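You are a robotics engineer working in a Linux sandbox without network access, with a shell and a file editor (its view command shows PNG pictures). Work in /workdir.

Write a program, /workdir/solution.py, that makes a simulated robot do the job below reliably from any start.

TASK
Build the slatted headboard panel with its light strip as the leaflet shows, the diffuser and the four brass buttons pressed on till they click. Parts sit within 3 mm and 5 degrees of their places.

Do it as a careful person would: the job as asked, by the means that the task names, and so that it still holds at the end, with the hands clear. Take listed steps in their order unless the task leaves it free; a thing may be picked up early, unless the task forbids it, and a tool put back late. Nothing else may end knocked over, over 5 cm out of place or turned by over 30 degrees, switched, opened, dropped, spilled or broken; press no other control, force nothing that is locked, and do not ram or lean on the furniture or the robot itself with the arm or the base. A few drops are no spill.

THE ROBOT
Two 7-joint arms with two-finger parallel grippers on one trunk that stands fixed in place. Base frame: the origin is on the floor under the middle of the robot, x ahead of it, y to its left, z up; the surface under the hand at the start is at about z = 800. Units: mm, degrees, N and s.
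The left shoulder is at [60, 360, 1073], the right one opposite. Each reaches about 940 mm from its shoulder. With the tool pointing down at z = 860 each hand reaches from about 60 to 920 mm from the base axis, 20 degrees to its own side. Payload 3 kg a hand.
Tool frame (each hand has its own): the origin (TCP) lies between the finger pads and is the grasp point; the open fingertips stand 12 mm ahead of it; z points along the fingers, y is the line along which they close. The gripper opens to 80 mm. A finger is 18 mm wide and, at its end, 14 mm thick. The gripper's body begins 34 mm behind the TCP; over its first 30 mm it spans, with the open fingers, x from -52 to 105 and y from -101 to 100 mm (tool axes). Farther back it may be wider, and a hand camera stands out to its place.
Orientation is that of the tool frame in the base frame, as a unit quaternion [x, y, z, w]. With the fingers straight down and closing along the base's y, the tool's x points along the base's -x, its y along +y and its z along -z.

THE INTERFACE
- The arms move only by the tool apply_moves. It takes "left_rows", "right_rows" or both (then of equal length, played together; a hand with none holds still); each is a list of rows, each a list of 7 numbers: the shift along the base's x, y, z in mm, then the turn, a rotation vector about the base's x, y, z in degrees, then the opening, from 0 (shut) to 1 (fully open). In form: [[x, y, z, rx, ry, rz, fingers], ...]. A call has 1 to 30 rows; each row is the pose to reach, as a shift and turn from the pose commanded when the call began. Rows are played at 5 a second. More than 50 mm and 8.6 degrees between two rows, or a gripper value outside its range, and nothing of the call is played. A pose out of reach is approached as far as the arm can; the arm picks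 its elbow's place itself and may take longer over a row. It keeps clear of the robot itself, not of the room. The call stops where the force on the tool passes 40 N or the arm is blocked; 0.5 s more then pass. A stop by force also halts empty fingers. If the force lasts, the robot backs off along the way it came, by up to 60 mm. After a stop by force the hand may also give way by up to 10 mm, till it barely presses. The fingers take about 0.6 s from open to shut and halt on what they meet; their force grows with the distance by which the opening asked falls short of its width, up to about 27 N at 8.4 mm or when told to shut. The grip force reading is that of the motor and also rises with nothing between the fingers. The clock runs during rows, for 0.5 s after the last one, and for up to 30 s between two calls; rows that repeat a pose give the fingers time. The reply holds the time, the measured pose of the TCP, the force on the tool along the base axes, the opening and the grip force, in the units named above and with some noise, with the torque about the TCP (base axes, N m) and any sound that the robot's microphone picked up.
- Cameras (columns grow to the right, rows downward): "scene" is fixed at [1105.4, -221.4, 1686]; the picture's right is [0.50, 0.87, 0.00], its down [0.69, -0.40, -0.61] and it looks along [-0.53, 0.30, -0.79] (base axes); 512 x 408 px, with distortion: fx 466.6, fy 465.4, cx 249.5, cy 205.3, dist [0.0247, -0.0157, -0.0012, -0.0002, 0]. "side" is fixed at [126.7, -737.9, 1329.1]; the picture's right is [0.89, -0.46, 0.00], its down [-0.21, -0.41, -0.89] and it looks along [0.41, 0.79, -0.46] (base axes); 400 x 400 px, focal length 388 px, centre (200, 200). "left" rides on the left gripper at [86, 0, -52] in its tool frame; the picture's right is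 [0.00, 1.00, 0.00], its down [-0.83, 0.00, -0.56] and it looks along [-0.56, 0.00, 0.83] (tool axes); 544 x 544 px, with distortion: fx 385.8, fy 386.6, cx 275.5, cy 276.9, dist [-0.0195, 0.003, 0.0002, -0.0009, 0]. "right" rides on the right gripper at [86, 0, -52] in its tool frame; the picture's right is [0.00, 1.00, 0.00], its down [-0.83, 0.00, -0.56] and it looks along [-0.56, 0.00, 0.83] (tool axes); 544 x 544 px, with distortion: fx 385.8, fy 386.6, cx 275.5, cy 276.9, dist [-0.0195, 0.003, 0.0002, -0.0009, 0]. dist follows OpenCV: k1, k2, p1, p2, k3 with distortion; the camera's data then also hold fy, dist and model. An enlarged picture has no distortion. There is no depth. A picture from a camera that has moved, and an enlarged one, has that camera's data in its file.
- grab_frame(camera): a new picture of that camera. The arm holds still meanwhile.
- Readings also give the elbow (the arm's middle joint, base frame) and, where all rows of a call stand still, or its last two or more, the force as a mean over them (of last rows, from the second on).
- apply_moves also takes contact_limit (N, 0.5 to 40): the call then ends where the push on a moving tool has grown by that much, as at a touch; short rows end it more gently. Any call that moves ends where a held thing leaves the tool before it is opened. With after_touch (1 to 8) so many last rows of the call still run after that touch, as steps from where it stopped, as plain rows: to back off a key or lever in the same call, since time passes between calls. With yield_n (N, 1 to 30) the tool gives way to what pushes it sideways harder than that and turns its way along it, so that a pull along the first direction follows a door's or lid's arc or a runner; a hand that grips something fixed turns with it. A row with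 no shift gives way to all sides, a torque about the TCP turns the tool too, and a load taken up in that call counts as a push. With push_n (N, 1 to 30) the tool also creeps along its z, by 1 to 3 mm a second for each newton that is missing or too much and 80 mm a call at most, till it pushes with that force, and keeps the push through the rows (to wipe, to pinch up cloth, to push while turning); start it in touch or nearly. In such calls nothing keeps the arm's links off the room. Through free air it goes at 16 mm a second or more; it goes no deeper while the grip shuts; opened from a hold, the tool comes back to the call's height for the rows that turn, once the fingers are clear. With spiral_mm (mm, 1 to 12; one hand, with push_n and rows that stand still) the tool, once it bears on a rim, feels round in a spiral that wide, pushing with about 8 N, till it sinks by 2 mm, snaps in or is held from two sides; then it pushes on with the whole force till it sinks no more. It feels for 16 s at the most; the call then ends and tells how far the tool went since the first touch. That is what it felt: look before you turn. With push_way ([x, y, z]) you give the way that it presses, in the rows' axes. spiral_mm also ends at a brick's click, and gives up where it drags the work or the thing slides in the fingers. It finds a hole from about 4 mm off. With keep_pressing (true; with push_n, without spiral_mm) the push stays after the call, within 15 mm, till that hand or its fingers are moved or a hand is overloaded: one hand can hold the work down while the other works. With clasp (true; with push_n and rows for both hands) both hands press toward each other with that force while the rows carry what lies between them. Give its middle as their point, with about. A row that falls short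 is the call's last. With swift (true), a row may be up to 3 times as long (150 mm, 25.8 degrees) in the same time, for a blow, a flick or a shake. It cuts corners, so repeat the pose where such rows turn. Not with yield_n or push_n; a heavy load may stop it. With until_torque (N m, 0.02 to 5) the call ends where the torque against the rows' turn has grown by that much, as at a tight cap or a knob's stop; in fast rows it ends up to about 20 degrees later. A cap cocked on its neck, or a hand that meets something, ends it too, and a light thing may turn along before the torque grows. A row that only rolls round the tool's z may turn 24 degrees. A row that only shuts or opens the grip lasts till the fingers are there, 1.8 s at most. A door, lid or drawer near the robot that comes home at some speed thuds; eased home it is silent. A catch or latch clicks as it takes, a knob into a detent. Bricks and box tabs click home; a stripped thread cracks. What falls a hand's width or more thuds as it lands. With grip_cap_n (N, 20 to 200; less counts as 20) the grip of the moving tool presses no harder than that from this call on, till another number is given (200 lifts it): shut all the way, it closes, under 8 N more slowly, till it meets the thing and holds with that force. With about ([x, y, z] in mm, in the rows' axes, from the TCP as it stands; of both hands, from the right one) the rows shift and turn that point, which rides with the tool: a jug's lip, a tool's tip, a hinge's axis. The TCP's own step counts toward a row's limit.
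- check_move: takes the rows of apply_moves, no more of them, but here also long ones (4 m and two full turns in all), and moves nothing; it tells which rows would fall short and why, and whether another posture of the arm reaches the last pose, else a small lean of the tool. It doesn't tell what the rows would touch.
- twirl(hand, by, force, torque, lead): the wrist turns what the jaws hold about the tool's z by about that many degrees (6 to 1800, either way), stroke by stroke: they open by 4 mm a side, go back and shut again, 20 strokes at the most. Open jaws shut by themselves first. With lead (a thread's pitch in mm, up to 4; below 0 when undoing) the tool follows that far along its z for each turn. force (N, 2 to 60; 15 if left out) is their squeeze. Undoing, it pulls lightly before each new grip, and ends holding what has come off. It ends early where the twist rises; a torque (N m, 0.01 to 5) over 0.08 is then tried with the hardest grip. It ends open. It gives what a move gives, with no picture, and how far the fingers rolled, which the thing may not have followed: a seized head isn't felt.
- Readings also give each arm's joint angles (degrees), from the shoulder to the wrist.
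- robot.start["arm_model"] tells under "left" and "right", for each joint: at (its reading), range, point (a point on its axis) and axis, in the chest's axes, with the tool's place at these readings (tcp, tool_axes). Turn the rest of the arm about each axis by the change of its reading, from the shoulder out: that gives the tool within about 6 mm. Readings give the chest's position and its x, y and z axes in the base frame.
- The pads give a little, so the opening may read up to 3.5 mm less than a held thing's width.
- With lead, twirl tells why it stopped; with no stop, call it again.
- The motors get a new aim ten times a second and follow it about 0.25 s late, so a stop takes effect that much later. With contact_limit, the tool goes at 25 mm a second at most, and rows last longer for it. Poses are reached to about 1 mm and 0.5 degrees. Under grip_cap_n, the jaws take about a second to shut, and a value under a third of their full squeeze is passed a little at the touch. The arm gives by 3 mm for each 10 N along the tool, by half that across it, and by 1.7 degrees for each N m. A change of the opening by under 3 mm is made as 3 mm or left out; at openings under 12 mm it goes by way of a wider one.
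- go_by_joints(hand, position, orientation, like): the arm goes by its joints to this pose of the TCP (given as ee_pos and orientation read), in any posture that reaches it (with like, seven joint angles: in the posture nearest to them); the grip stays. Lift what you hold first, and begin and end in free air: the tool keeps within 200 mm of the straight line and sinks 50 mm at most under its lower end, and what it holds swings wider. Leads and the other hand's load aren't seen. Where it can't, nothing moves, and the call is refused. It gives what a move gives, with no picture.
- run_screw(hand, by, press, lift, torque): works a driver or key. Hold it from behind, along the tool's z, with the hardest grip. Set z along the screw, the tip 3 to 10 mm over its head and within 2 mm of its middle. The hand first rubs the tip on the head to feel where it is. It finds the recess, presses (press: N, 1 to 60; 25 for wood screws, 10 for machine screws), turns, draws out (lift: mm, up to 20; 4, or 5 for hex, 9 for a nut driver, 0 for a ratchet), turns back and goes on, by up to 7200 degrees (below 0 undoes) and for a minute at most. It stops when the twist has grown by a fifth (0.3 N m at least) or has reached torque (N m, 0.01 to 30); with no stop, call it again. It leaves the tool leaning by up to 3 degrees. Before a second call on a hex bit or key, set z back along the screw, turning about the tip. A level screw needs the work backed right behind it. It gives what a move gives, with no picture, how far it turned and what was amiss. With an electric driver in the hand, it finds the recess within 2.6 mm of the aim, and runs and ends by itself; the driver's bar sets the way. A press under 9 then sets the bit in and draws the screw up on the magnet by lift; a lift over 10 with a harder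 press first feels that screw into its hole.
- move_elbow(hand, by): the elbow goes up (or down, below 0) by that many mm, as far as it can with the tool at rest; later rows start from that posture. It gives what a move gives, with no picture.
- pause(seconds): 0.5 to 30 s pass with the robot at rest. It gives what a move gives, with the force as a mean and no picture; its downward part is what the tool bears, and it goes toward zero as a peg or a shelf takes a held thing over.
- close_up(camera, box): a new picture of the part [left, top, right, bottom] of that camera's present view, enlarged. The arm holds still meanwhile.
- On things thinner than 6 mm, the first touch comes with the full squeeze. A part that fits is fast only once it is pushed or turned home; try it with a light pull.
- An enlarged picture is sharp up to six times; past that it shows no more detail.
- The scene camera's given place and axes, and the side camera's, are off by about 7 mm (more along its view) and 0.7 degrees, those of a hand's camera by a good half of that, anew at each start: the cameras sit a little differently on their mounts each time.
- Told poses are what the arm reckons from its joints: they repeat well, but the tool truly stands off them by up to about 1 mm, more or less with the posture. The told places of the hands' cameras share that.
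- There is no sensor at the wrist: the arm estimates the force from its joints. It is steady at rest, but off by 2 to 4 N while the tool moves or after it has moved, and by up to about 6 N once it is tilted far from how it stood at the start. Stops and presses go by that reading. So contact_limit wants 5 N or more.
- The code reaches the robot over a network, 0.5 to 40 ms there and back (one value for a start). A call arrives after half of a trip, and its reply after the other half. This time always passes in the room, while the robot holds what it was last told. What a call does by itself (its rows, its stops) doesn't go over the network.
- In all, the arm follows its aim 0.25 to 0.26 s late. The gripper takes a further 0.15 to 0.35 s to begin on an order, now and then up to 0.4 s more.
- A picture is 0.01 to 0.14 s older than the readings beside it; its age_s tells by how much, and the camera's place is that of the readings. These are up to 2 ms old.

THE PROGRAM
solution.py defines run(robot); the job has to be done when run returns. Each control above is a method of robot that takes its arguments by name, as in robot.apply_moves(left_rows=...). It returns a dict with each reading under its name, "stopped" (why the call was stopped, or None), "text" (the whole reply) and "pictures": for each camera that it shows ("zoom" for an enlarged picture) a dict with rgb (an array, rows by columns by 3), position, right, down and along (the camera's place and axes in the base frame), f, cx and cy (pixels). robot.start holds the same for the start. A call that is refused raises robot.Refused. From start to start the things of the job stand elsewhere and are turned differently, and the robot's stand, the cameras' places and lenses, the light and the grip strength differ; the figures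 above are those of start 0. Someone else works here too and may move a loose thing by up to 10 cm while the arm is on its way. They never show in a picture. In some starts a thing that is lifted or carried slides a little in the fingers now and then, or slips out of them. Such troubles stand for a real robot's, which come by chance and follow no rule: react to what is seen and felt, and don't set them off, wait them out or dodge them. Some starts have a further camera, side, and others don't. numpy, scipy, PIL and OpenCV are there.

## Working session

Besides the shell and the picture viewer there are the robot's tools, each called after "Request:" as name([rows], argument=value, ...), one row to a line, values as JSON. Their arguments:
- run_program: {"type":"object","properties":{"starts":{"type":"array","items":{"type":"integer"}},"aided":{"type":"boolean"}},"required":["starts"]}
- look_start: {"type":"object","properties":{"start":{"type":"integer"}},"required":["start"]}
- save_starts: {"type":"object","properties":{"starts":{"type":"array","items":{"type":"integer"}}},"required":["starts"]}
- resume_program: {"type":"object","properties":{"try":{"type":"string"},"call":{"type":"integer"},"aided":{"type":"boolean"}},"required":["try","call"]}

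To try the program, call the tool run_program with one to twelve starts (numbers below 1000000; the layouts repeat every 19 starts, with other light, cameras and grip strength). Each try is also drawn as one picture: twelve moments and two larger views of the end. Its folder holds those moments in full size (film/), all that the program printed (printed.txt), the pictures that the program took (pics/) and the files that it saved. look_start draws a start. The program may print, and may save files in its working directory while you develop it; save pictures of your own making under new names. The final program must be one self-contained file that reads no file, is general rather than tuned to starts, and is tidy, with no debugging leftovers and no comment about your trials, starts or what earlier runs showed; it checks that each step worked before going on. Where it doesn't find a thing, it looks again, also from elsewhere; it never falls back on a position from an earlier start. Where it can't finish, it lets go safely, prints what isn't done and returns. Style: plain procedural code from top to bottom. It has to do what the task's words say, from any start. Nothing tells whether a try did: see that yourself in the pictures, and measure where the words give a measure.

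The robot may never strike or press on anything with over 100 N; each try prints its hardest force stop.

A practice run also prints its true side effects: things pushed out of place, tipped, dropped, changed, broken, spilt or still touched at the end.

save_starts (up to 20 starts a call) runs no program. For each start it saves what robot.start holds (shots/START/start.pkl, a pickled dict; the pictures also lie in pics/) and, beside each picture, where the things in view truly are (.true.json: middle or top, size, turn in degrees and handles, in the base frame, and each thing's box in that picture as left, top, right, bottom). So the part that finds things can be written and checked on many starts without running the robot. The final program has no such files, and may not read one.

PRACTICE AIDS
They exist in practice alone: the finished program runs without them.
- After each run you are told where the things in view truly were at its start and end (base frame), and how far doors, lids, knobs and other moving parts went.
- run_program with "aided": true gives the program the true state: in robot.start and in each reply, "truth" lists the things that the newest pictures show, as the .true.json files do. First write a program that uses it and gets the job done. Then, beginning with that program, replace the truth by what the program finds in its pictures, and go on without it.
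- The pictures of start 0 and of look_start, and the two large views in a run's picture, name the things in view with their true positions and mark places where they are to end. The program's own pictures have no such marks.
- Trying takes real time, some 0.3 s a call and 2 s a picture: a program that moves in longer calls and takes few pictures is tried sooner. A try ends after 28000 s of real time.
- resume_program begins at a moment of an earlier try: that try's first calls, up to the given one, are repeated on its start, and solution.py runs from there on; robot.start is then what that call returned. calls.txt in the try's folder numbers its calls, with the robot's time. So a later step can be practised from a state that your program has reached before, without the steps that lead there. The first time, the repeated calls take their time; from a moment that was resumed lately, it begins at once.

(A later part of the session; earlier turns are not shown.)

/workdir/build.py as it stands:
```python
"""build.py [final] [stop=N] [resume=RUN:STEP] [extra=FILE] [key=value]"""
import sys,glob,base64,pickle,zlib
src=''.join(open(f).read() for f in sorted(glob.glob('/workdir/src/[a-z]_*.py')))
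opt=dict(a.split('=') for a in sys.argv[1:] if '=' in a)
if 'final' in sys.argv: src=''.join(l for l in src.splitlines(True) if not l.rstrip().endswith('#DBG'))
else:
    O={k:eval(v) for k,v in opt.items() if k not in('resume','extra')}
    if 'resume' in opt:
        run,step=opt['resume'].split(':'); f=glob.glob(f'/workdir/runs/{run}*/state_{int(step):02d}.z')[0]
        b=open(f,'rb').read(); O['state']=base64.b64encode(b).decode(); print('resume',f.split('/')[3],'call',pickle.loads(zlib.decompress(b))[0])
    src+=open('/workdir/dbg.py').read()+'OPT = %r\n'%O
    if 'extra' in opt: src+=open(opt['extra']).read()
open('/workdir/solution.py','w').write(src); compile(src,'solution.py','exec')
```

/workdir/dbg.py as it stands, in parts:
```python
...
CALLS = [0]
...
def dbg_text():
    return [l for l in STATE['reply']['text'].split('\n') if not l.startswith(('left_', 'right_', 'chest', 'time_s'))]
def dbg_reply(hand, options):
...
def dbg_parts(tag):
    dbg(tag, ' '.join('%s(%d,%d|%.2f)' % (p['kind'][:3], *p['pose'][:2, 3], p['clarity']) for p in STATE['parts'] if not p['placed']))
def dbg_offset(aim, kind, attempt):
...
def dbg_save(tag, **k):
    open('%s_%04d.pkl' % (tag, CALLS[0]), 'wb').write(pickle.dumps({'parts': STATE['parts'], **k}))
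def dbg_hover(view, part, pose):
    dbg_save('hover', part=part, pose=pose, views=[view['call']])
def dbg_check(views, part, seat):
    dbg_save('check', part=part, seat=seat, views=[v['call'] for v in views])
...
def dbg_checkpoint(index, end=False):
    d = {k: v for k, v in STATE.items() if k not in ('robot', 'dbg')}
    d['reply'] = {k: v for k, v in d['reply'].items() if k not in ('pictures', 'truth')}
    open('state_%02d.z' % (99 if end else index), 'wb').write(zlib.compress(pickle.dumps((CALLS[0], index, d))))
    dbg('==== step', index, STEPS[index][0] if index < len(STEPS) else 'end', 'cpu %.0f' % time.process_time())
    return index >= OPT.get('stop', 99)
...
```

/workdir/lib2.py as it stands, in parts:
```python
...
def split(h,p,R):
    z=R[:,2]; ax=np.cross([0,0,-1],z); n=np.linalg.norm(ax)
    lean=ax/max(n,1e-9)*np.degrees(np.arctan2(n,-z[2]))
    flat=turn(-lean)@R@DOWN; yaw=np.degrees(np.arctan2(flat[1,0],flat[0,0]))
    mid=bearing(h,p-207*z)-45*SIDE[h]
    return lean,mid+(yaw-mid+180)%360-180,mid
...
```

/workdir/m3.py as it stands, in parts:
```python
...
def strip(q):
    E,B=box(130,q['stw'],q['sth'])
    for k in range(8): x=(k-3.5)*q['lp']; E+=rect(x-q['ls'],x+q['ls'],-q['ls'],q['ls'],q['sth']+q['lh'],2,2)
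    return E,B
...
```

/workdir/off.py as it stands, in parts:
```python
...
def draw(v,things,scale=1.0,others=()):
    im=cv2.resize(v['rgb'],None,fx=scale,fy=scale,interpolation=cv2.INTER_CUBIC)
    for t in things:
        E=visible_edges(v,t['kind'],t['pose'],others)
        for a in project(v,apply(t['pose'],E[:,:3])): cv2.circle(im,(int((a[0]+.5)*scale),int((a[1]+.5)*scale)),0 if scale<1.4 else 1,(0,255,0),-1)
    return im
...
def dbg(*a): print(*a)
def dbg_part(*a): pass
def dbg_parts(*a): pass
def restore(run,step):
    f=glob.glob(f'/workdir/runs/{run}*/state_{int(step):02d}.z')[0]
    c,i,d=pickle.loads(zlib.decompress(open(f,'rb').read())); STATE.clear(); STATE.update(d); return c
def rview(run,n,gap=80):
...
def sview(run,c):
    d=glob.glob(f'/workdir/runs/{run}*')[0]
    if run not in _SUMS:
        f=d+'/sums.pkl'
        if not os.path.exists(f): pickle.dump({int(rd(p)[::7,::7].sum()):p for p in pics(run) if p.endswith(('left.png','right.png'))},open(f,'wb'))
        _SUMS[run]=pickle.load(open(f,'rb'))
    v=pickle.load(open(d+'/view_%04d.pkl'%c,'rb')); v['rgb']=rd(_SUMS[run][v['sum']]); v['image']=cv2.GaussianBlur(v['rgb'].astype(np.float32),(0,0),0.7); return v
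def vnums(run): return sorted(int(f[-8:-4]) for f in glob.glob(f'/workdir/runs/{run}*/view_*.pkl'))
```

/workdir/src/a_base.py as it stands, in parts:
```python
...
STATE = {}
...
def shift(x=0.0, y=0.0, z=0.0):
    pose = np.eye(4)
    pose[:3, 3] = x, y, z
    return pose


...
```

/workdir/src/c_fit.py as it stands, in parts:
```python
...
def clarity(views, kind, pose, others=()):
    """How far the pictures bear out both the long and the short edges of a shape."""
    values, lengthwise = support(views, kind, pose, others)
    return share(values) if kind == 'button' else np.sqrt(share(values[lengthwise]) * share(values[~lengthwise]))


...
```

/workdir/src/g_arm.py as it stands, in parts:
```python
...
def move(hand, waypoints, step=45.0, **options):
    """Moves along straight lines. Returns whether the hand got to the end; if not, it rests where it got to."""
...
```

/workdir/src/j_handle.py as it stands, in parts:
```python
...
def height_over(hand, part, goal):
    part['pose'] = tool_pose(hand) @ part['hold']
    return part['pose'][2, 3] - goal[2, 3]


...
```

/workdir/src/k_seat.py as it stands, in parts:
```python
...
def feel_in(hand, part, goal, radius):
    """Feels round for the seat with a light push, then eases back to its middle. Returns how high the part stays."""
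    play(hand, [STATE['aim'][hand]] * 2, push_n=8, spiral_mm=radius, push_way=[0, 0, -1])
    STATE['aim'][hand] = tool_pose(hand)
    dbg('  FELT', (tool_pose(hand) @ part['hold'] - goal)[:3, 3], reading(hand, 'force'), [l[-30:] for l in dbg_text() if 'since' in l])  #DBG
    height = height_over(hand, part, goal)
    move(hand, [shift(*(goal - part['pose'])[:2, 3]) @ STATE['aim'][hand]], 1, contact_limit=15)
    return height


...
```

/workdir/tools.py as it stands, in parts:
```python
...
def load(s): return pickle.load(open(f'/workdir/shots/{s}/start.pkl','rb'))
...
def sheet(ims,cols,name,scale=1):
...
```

```bash
cd /workdir && python - <<'EOF'
s=open('src/k_seat.py').read()
s=s.replace('''then eases back to its middle. Returns how high the part stays."""''','''then eases back to its middle."""''')
s=s.replace('''    height = height_over(hand, part, goal)
    move(hand, [shift(*(goal - part['pose'])[:2, 3]) @ STATE['aim'][hand]], 1, contact_limit=15)
    return height
''','''    miss = goal - STATE['aim'][hand] @ part['hold']
    move(hand, [shift(*miss[:2, 3]) @ STATE['aim'][hand]], 1, contact_limit=15)
''')
open('src/k_seat.py','w').write(s)
s=open('dbg.py').read()
s=s.replace("    dbg('==== step'","    STATE['step'] = index\n    dbg('==== step'")
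s=s.replace("open('%s_%04d.pkl' % (tag, CALLS[0]), 'wb').write(pickle.dumps({'parts': STATE['parts'], **k}))","open('%s_%04d.pkl' % (tag, CALLS[0]), 'wb').write(pickle.dumps({'parts': STATE['parts'], **k}))")
s=s.replace("""    dbg(tag, ' '.join('%s(%d,%d|%.2f)' % (p['kind'][:3], *p['pose'][:2, 3], p['clarity']) for p in STATE['parts'] if not p['placed']))""",
"""    now = ['%s(%d,%d,%d|%.2f)' % (p['kind'][:3], *p['pose'][:3, 3], p['clarity']) for p in STATE['parts'] if not p['placed']]
    dbg(tag, len(now), ' '.join(n for n in now if n not in STATE.get('listed', ()))); STATE['listed'] = now""")
s=s.replace("if not l.startswith(('left_', 'right_', 'chest', 'time_s'))]","if not l.startswith(('left_', 'right_', 'chest', 'time_s')) and 'joints allow' not in l]")
open('dbg.py','w').write(s)
s=open('off.py').read()
s=s.replace("def dbg_parts(*a): pass","def dbg_parts(*a): pass\ndef dbg_save(*a,**k): pass\ndef dbg_check(*a): pass\ndef dbg_hover(*a): pass")
open('off.py','w').write(s)
EOF
python build.py stop=3
```

```text
(no output)
```

Request:
run_program(starts=[59])

```text
start 59: the program ran to its end; ended at 261 s after 118 calls; force stops 0; side effects: none; picture: runs/015_start59/film.png
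truly, at the start (base frame, mm): notched batten middle [452.0, -170.0, 822.0], turned 0.0 degrees; oak capping rail middle [452.0, -280.0, 831.0], turned 0.0 degrees; notched batten middle [452.0, -223.0, 822.0], turned 0.0 degrees; oak capping rail middle [452.0, -342.0, 831.0], turned 0.0 degrees; walnut slat middle [322.0, 305.0, 825.0], turned 0.0 degrees; oak slat middle [373.0, 305.0, 825.0], turned 0.0 degrees; oak slat middle [424.0, 305.0, 825.0], turned 0.0 degrees; oak slat middle [475.0, 305.0, 825.0], turned 0.0 degrees; walnut slat middle [526.0, 305.0, 825.0], turned 0.0 degrees; oak slat middle [641.0, 332.0, 820.0], turned -144.0 degrees; aluminium light channel middle [454.0, 479.0, 821.0], turned 91.0 degrees; light strip middle [322.0, 118.0, 817.0], turned 0.0 degrees; opal diffuser middle [322.0, -58.0, 816.0], turned 0.0 degrees; brass cover button middle [643.0, -290.0, 807.0], turned -176.0 degrees; brass cover button middle [375.0, -457.0, 807.0], turned -93.0 degrees; brass cover button middle [493.0, -386.0, 819.0], turned 85.0 degrees
truly, at the end (base frame, mm): notched batten middle [525.0, 30.0, 834.0], turned 90.0 degrees; oak capping rail middle [452.0, -280.0, 831.0], turned 0.0 degrees; notched batten middle [435.0, 31.0, 834.0], turned 90.0 degrees; oak capping rail middle [452.0, -342.0, 831.0], turned 0.0 degrees; walnut slat middle [322.0, 305.0, 825.0], turned 0.0 degrees; oak slat middle [373.0, 305.0, 825.0], turned 0.0 degrees; oak slat middle [424.0, 305.0, 825.0], turned 0.0 degrees; oak slat middle [475.0, 305.0, 825.0], turned 0.0 degrees; walnut slat middle [526.0, 305.0, 825.0], turned 0.0 degrees; oak slat middle [641.0, 332.0, 820.0], turned -144.0 degrees; aluminium light channel middle [480.0, 31.0, 838.0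], turned 90.0 degrees; light strip middle [322.0, 118.0, 817.0], turned 0.0 degrees; opal diffuser middle [322.0, -58.0, 816.0], turned 0.0 degrees; brass cover button middle [643.0, -290.0, 807.0], turned -176.0 degrees; brass cover button middle [375.0, -457.0, 807.0], turned -93.0 degrees; brass cover button middle [493.0, -386.0, 819.0], turned 85.0 degrees
```

```bash
cd /workdir; cut -c1-330 runs/015_start59/log.txt; cat > t11.py <<'EOF'
from off import *
import sys
run=sys.argv[1]; restore(run,0); ims=[]
N=vnums(run)
for n in [int(a) for a in sys.argv[2:]]:
    v=sview(run,n); ims.append(draw(v,STATE['screens'][1:],1.4))
print(N[:20]); sheet(ims,2,'v/a.png')
EOF
OMP_NUM_THREADS=1 python t11.py 015_start59 $(ls runs/015_start59/view_* | sed -n 16,17p | sed 's/.*_0*//;s/.pkl//')
```

```text
[5] leaflet [163.07  -2.07 -24.  ]
[15] calibrated left 5 [-2.55 -3.1  -5.48  0.09 -0.3   0.01 -4.72 -4.65 -0.55 -0.    0.   -0.23] 0.19
[19] drill [186.33 380.51 183.7 ]
[23] scan 8 str(-158,87,-6|0.91) oak(-55,275,1|0.90) oak(-107,275,1|0.90) oak(160,302,-3|0.82) wal(45,275,1|0.82) oak(-5,275,1|0.79) wal(-158,275,1|0.80) cha(-12,456,-8|0.66)
[35] calibrated right 5 [-3.76  2.41  2.74 -0.12 -0.05 -0.37 -5.41 -4.5  -0.68 -0.01  0.01 -0.05] 0.18
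[39] glue gun [ 108.31 -556.02  101.56]
[43] scan 16 rai(-29,-371,8|0.90) rai(-29,-310,7|0.87) bat(-29,-200,0|0.85) bat(-29,-253,-1|0.82) but(-107,-487,-16|0.80) but(88,-419,-3|0.77) but(163,-321,-13|0.73) but(12,-416,-4|0.86)
[47] scan 17 dif(-158,-87,-6|0.96)
[47] leaflet [170.55   1.72 -24.  ]
[47] ==== step 0 batten cpu 58
[51] inspect batten [ -28.8 -200.    -0.9] yaw 0.0 tilt 0.5 clarity 0.76
[53] pick batten right cost 0.6 play 16 hold [-18.   0.   5.] pitch 0.0 fix [ 0.02  0.1  -0.13] 0.37 support 0.67 419
[56]   miss [-0.26 -0.26  0.13]
[57]   gap 21.8
[60]   hold change [ 1.17  0.5  -0.25] [ 0.01 -0.04 -0.03] merit 0.67 20
[60]   assembly [-0.01  0.38  0.2 ] 0.04 0.85
[64]   hover miss [ 0.28 -0.  ]
[65]   lowered [-0.32  0.1   0.56] [-1.8, -0.6, 6.0] False
[71]   assembly [-0.11 -0.12  0.06] 0.01 0.86
[71]   seated batten [-0.7   0.54  0.88] [-0.03 -0.84 -0.02] 0.74 1.53
[71] ==== step 1 batten cpu 77
[75] inspect batten [ -29.  -252.9   -0.8] yaw 0.0 tilt 0.8 clarity 0.82
[77] pick batten right cost 11.68 play 9 hold [-18.   0.   9.] pitch 0.0 fix [ 0.04 -0.05 -0.59] 0.69 support 0.77 435
[80]   miss [ 0.18 -0.08 -0.12]
[81]   gap 21.8
[84]   hold change [1.7  0.64 0.59] [ 0.01 -0.12  0.13] merit 0.69 20
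[84]   assembly [-0.22  1.44  0.11] 0.02 0.7
[87]   hover miss [-0.07  0.03]
[88]   lowered [ 0.76 -0.27  1.12] [1.7, -2.1, 5.3] False
[94]   assembly [-0.67  0.81  0.8 ] -0.08 0.7
[94]   seated batten [0.98 0.   0.41] [ 0.07 -0.25  0.11] 0.74 1.34
[94] ==== step 2 channel cpu 94
[99] inspect channel [-26.6 449.1  -2.3] yaw 1.3 tilt 0.2 clarity 0.76
[101] pick channel left cost 1.48 play 16 hold [-8.  0.  9.] pitch 0.0 fix [ 0.14  0.11 -0.1 ] 0.56 support 0.9 179
[104]   miss [ 0.07 -0.03  0.19]
[105]   gap 19.9
[108]   hold change [0.71 0.05 0.01] [-0.33 -0.11 -0.03] merit 0.82 1.2
[108]   assembly [0.39 0.86 0.49] -0.11 0.69
[111]   hover miss [-0.13 -0.11]
[112]   lowered [ 0.45 -0.09 -0.27] [-0.9, -0.2, 3.9] False
[118]   assembly [-0.01  0.69  0.58] -0.1 0.78
[118]   seated channel [-0.03 -0.04 -0.71] [-1.2  -0.45 -0.15] 0.89 1.58
[118] ==== step 3 strip cpu 98
[5, 7, 9, 11, 13, 15, 17, 19, 21, 23, 26, 28, 30, 32, 35, 37, 39, 41, 43, 45]
```

View /workdir/v/a.png

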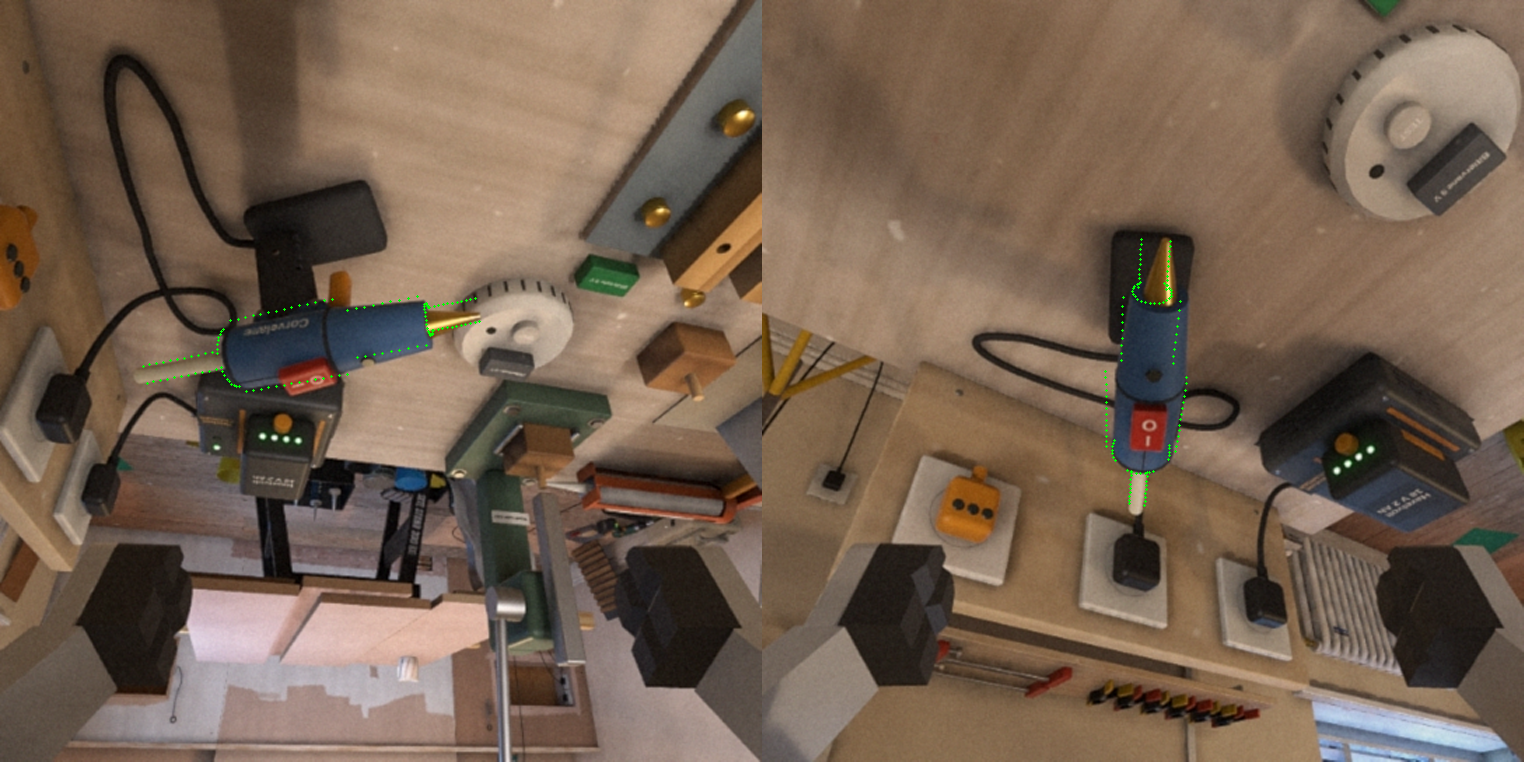

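```bash
cd /workdir && cat > t12.py <<'EOF'
from off import *
import sys
ims=[]
for a in sys.argv[1:]:
    run,n=a.split(':'); n=int(n); restore(run,0); d=glob.glob(f'/workdir/runs/{run}*')[0]
    H=pickle.load(open(d+'/hover_%04d.pkl'%n,'rb')); v=sview(run,H['views'][0]); p=H['part']
    pose=H['pose'] if H['pose'] is not None else p['pose']
    print(a,p['kind'],clarity([v],p['kind'],pose),clarity([v],p['kind'],p['pose']))
    ims.append(draw(v,[{'kind':p['kind'],'pose':pose}],1.6))
sheet(ims,2,'v/a.png')
EOF
OMP_NUM_THREADS=1 python t12.py 015_start59:84 013_start37:75
```

```text
015_start59:84 batten 0.6939747253086765 0.19197597998346774
013_start37:75 batten 0.7705186478716675 0.3351987718845682
```

View /workdir/v/a.png

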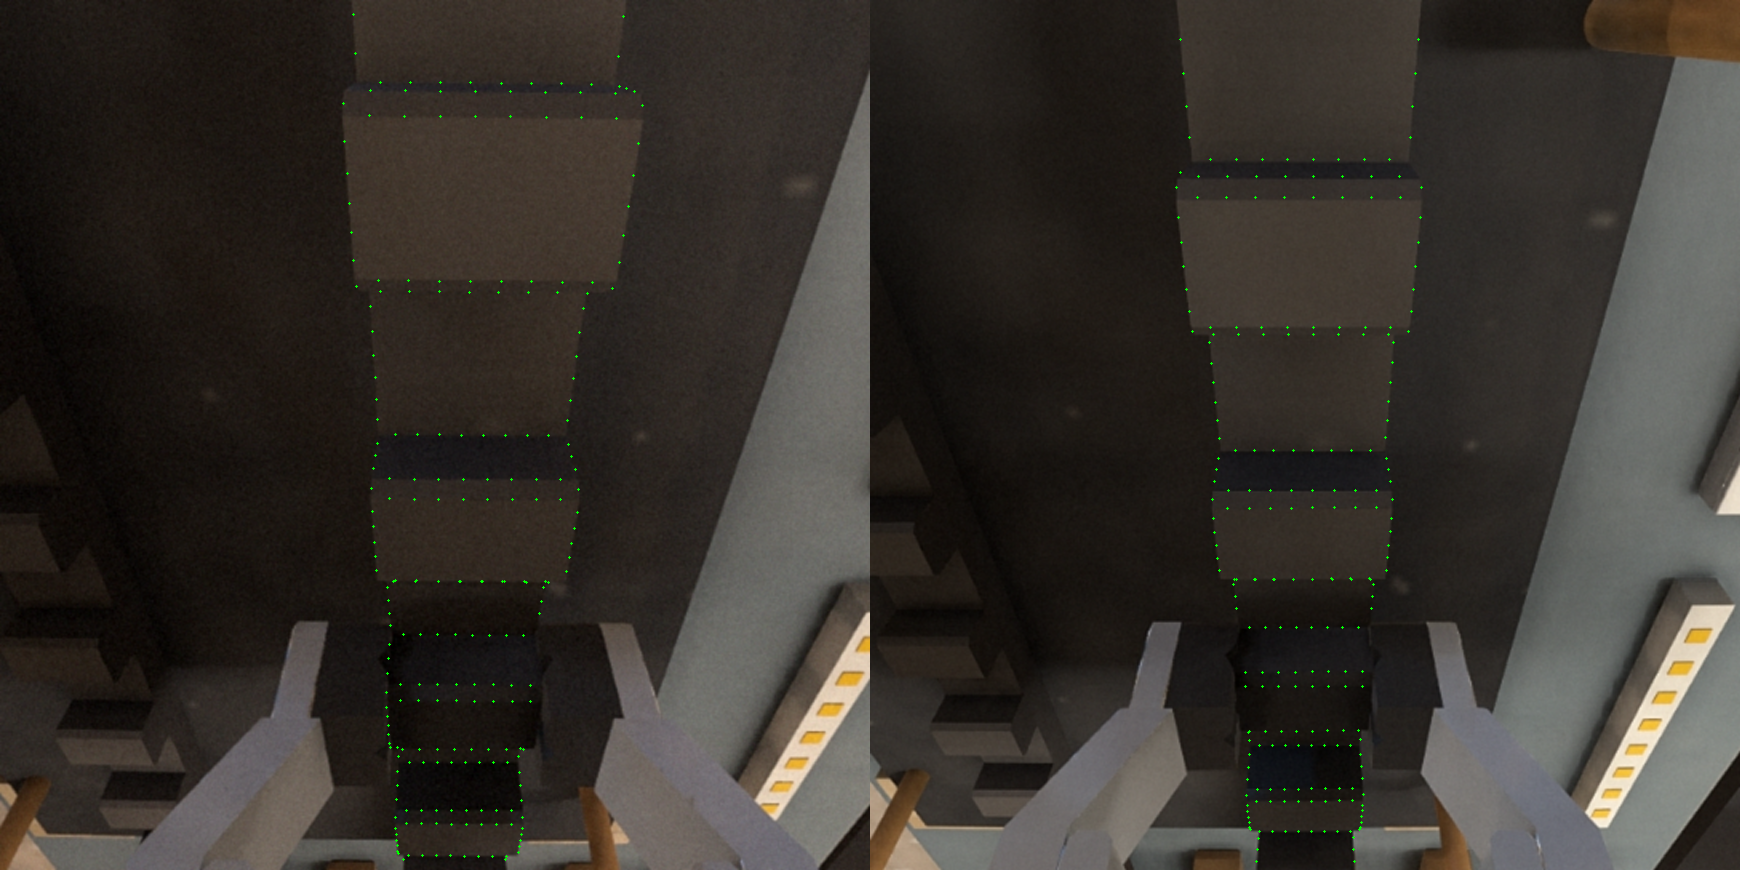

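```bash
cd /workdir && python build.py; cat > summ.py <<'EOF'
import glob,sys,re
for d in sorted(glob.glob(f'/workdir/runs/{sys.argv[1]}*')):
    L=open(d+'/log.txt').read().split('\n'); step=''
    print('==',d.split('/')[-1],'layout',int(d.split('start')[-1])%19,'|',[l for l in L if '====' in l][-1],'|',open(d+'/printed.txt').read()[-400:].strip())
    n=0
    for l in L:
        if '====' in l: step=l.split()[3]
        m=re.search(r'seated .* ([\d.]+) ([\d.]+)$',l)
        bad=m and (float(m.group(1))<0.6 or float(m.group(2))>2.5)
        m=re.search(r'last look [a-z ]+ (\d+) ([\d.]+)',l)
        bad=bad or m and int(m.group(1))>25 and float(m.group(2))<0.45
        if bad or re.search(r'SHORT|LOST|GONE|FAILED|NOT |NO |FELT|POOR|aside|DROP|support 0\.[0-4]|cost [3-9]\d\.',l):
            n+=1
            if n<=int(sys.argv[2]) if len(sys.argv)>2 else 14: print('  s'+step,re.sub(r'\s+',' ',l)[:150])
EOF
```

```text
(no output)
```

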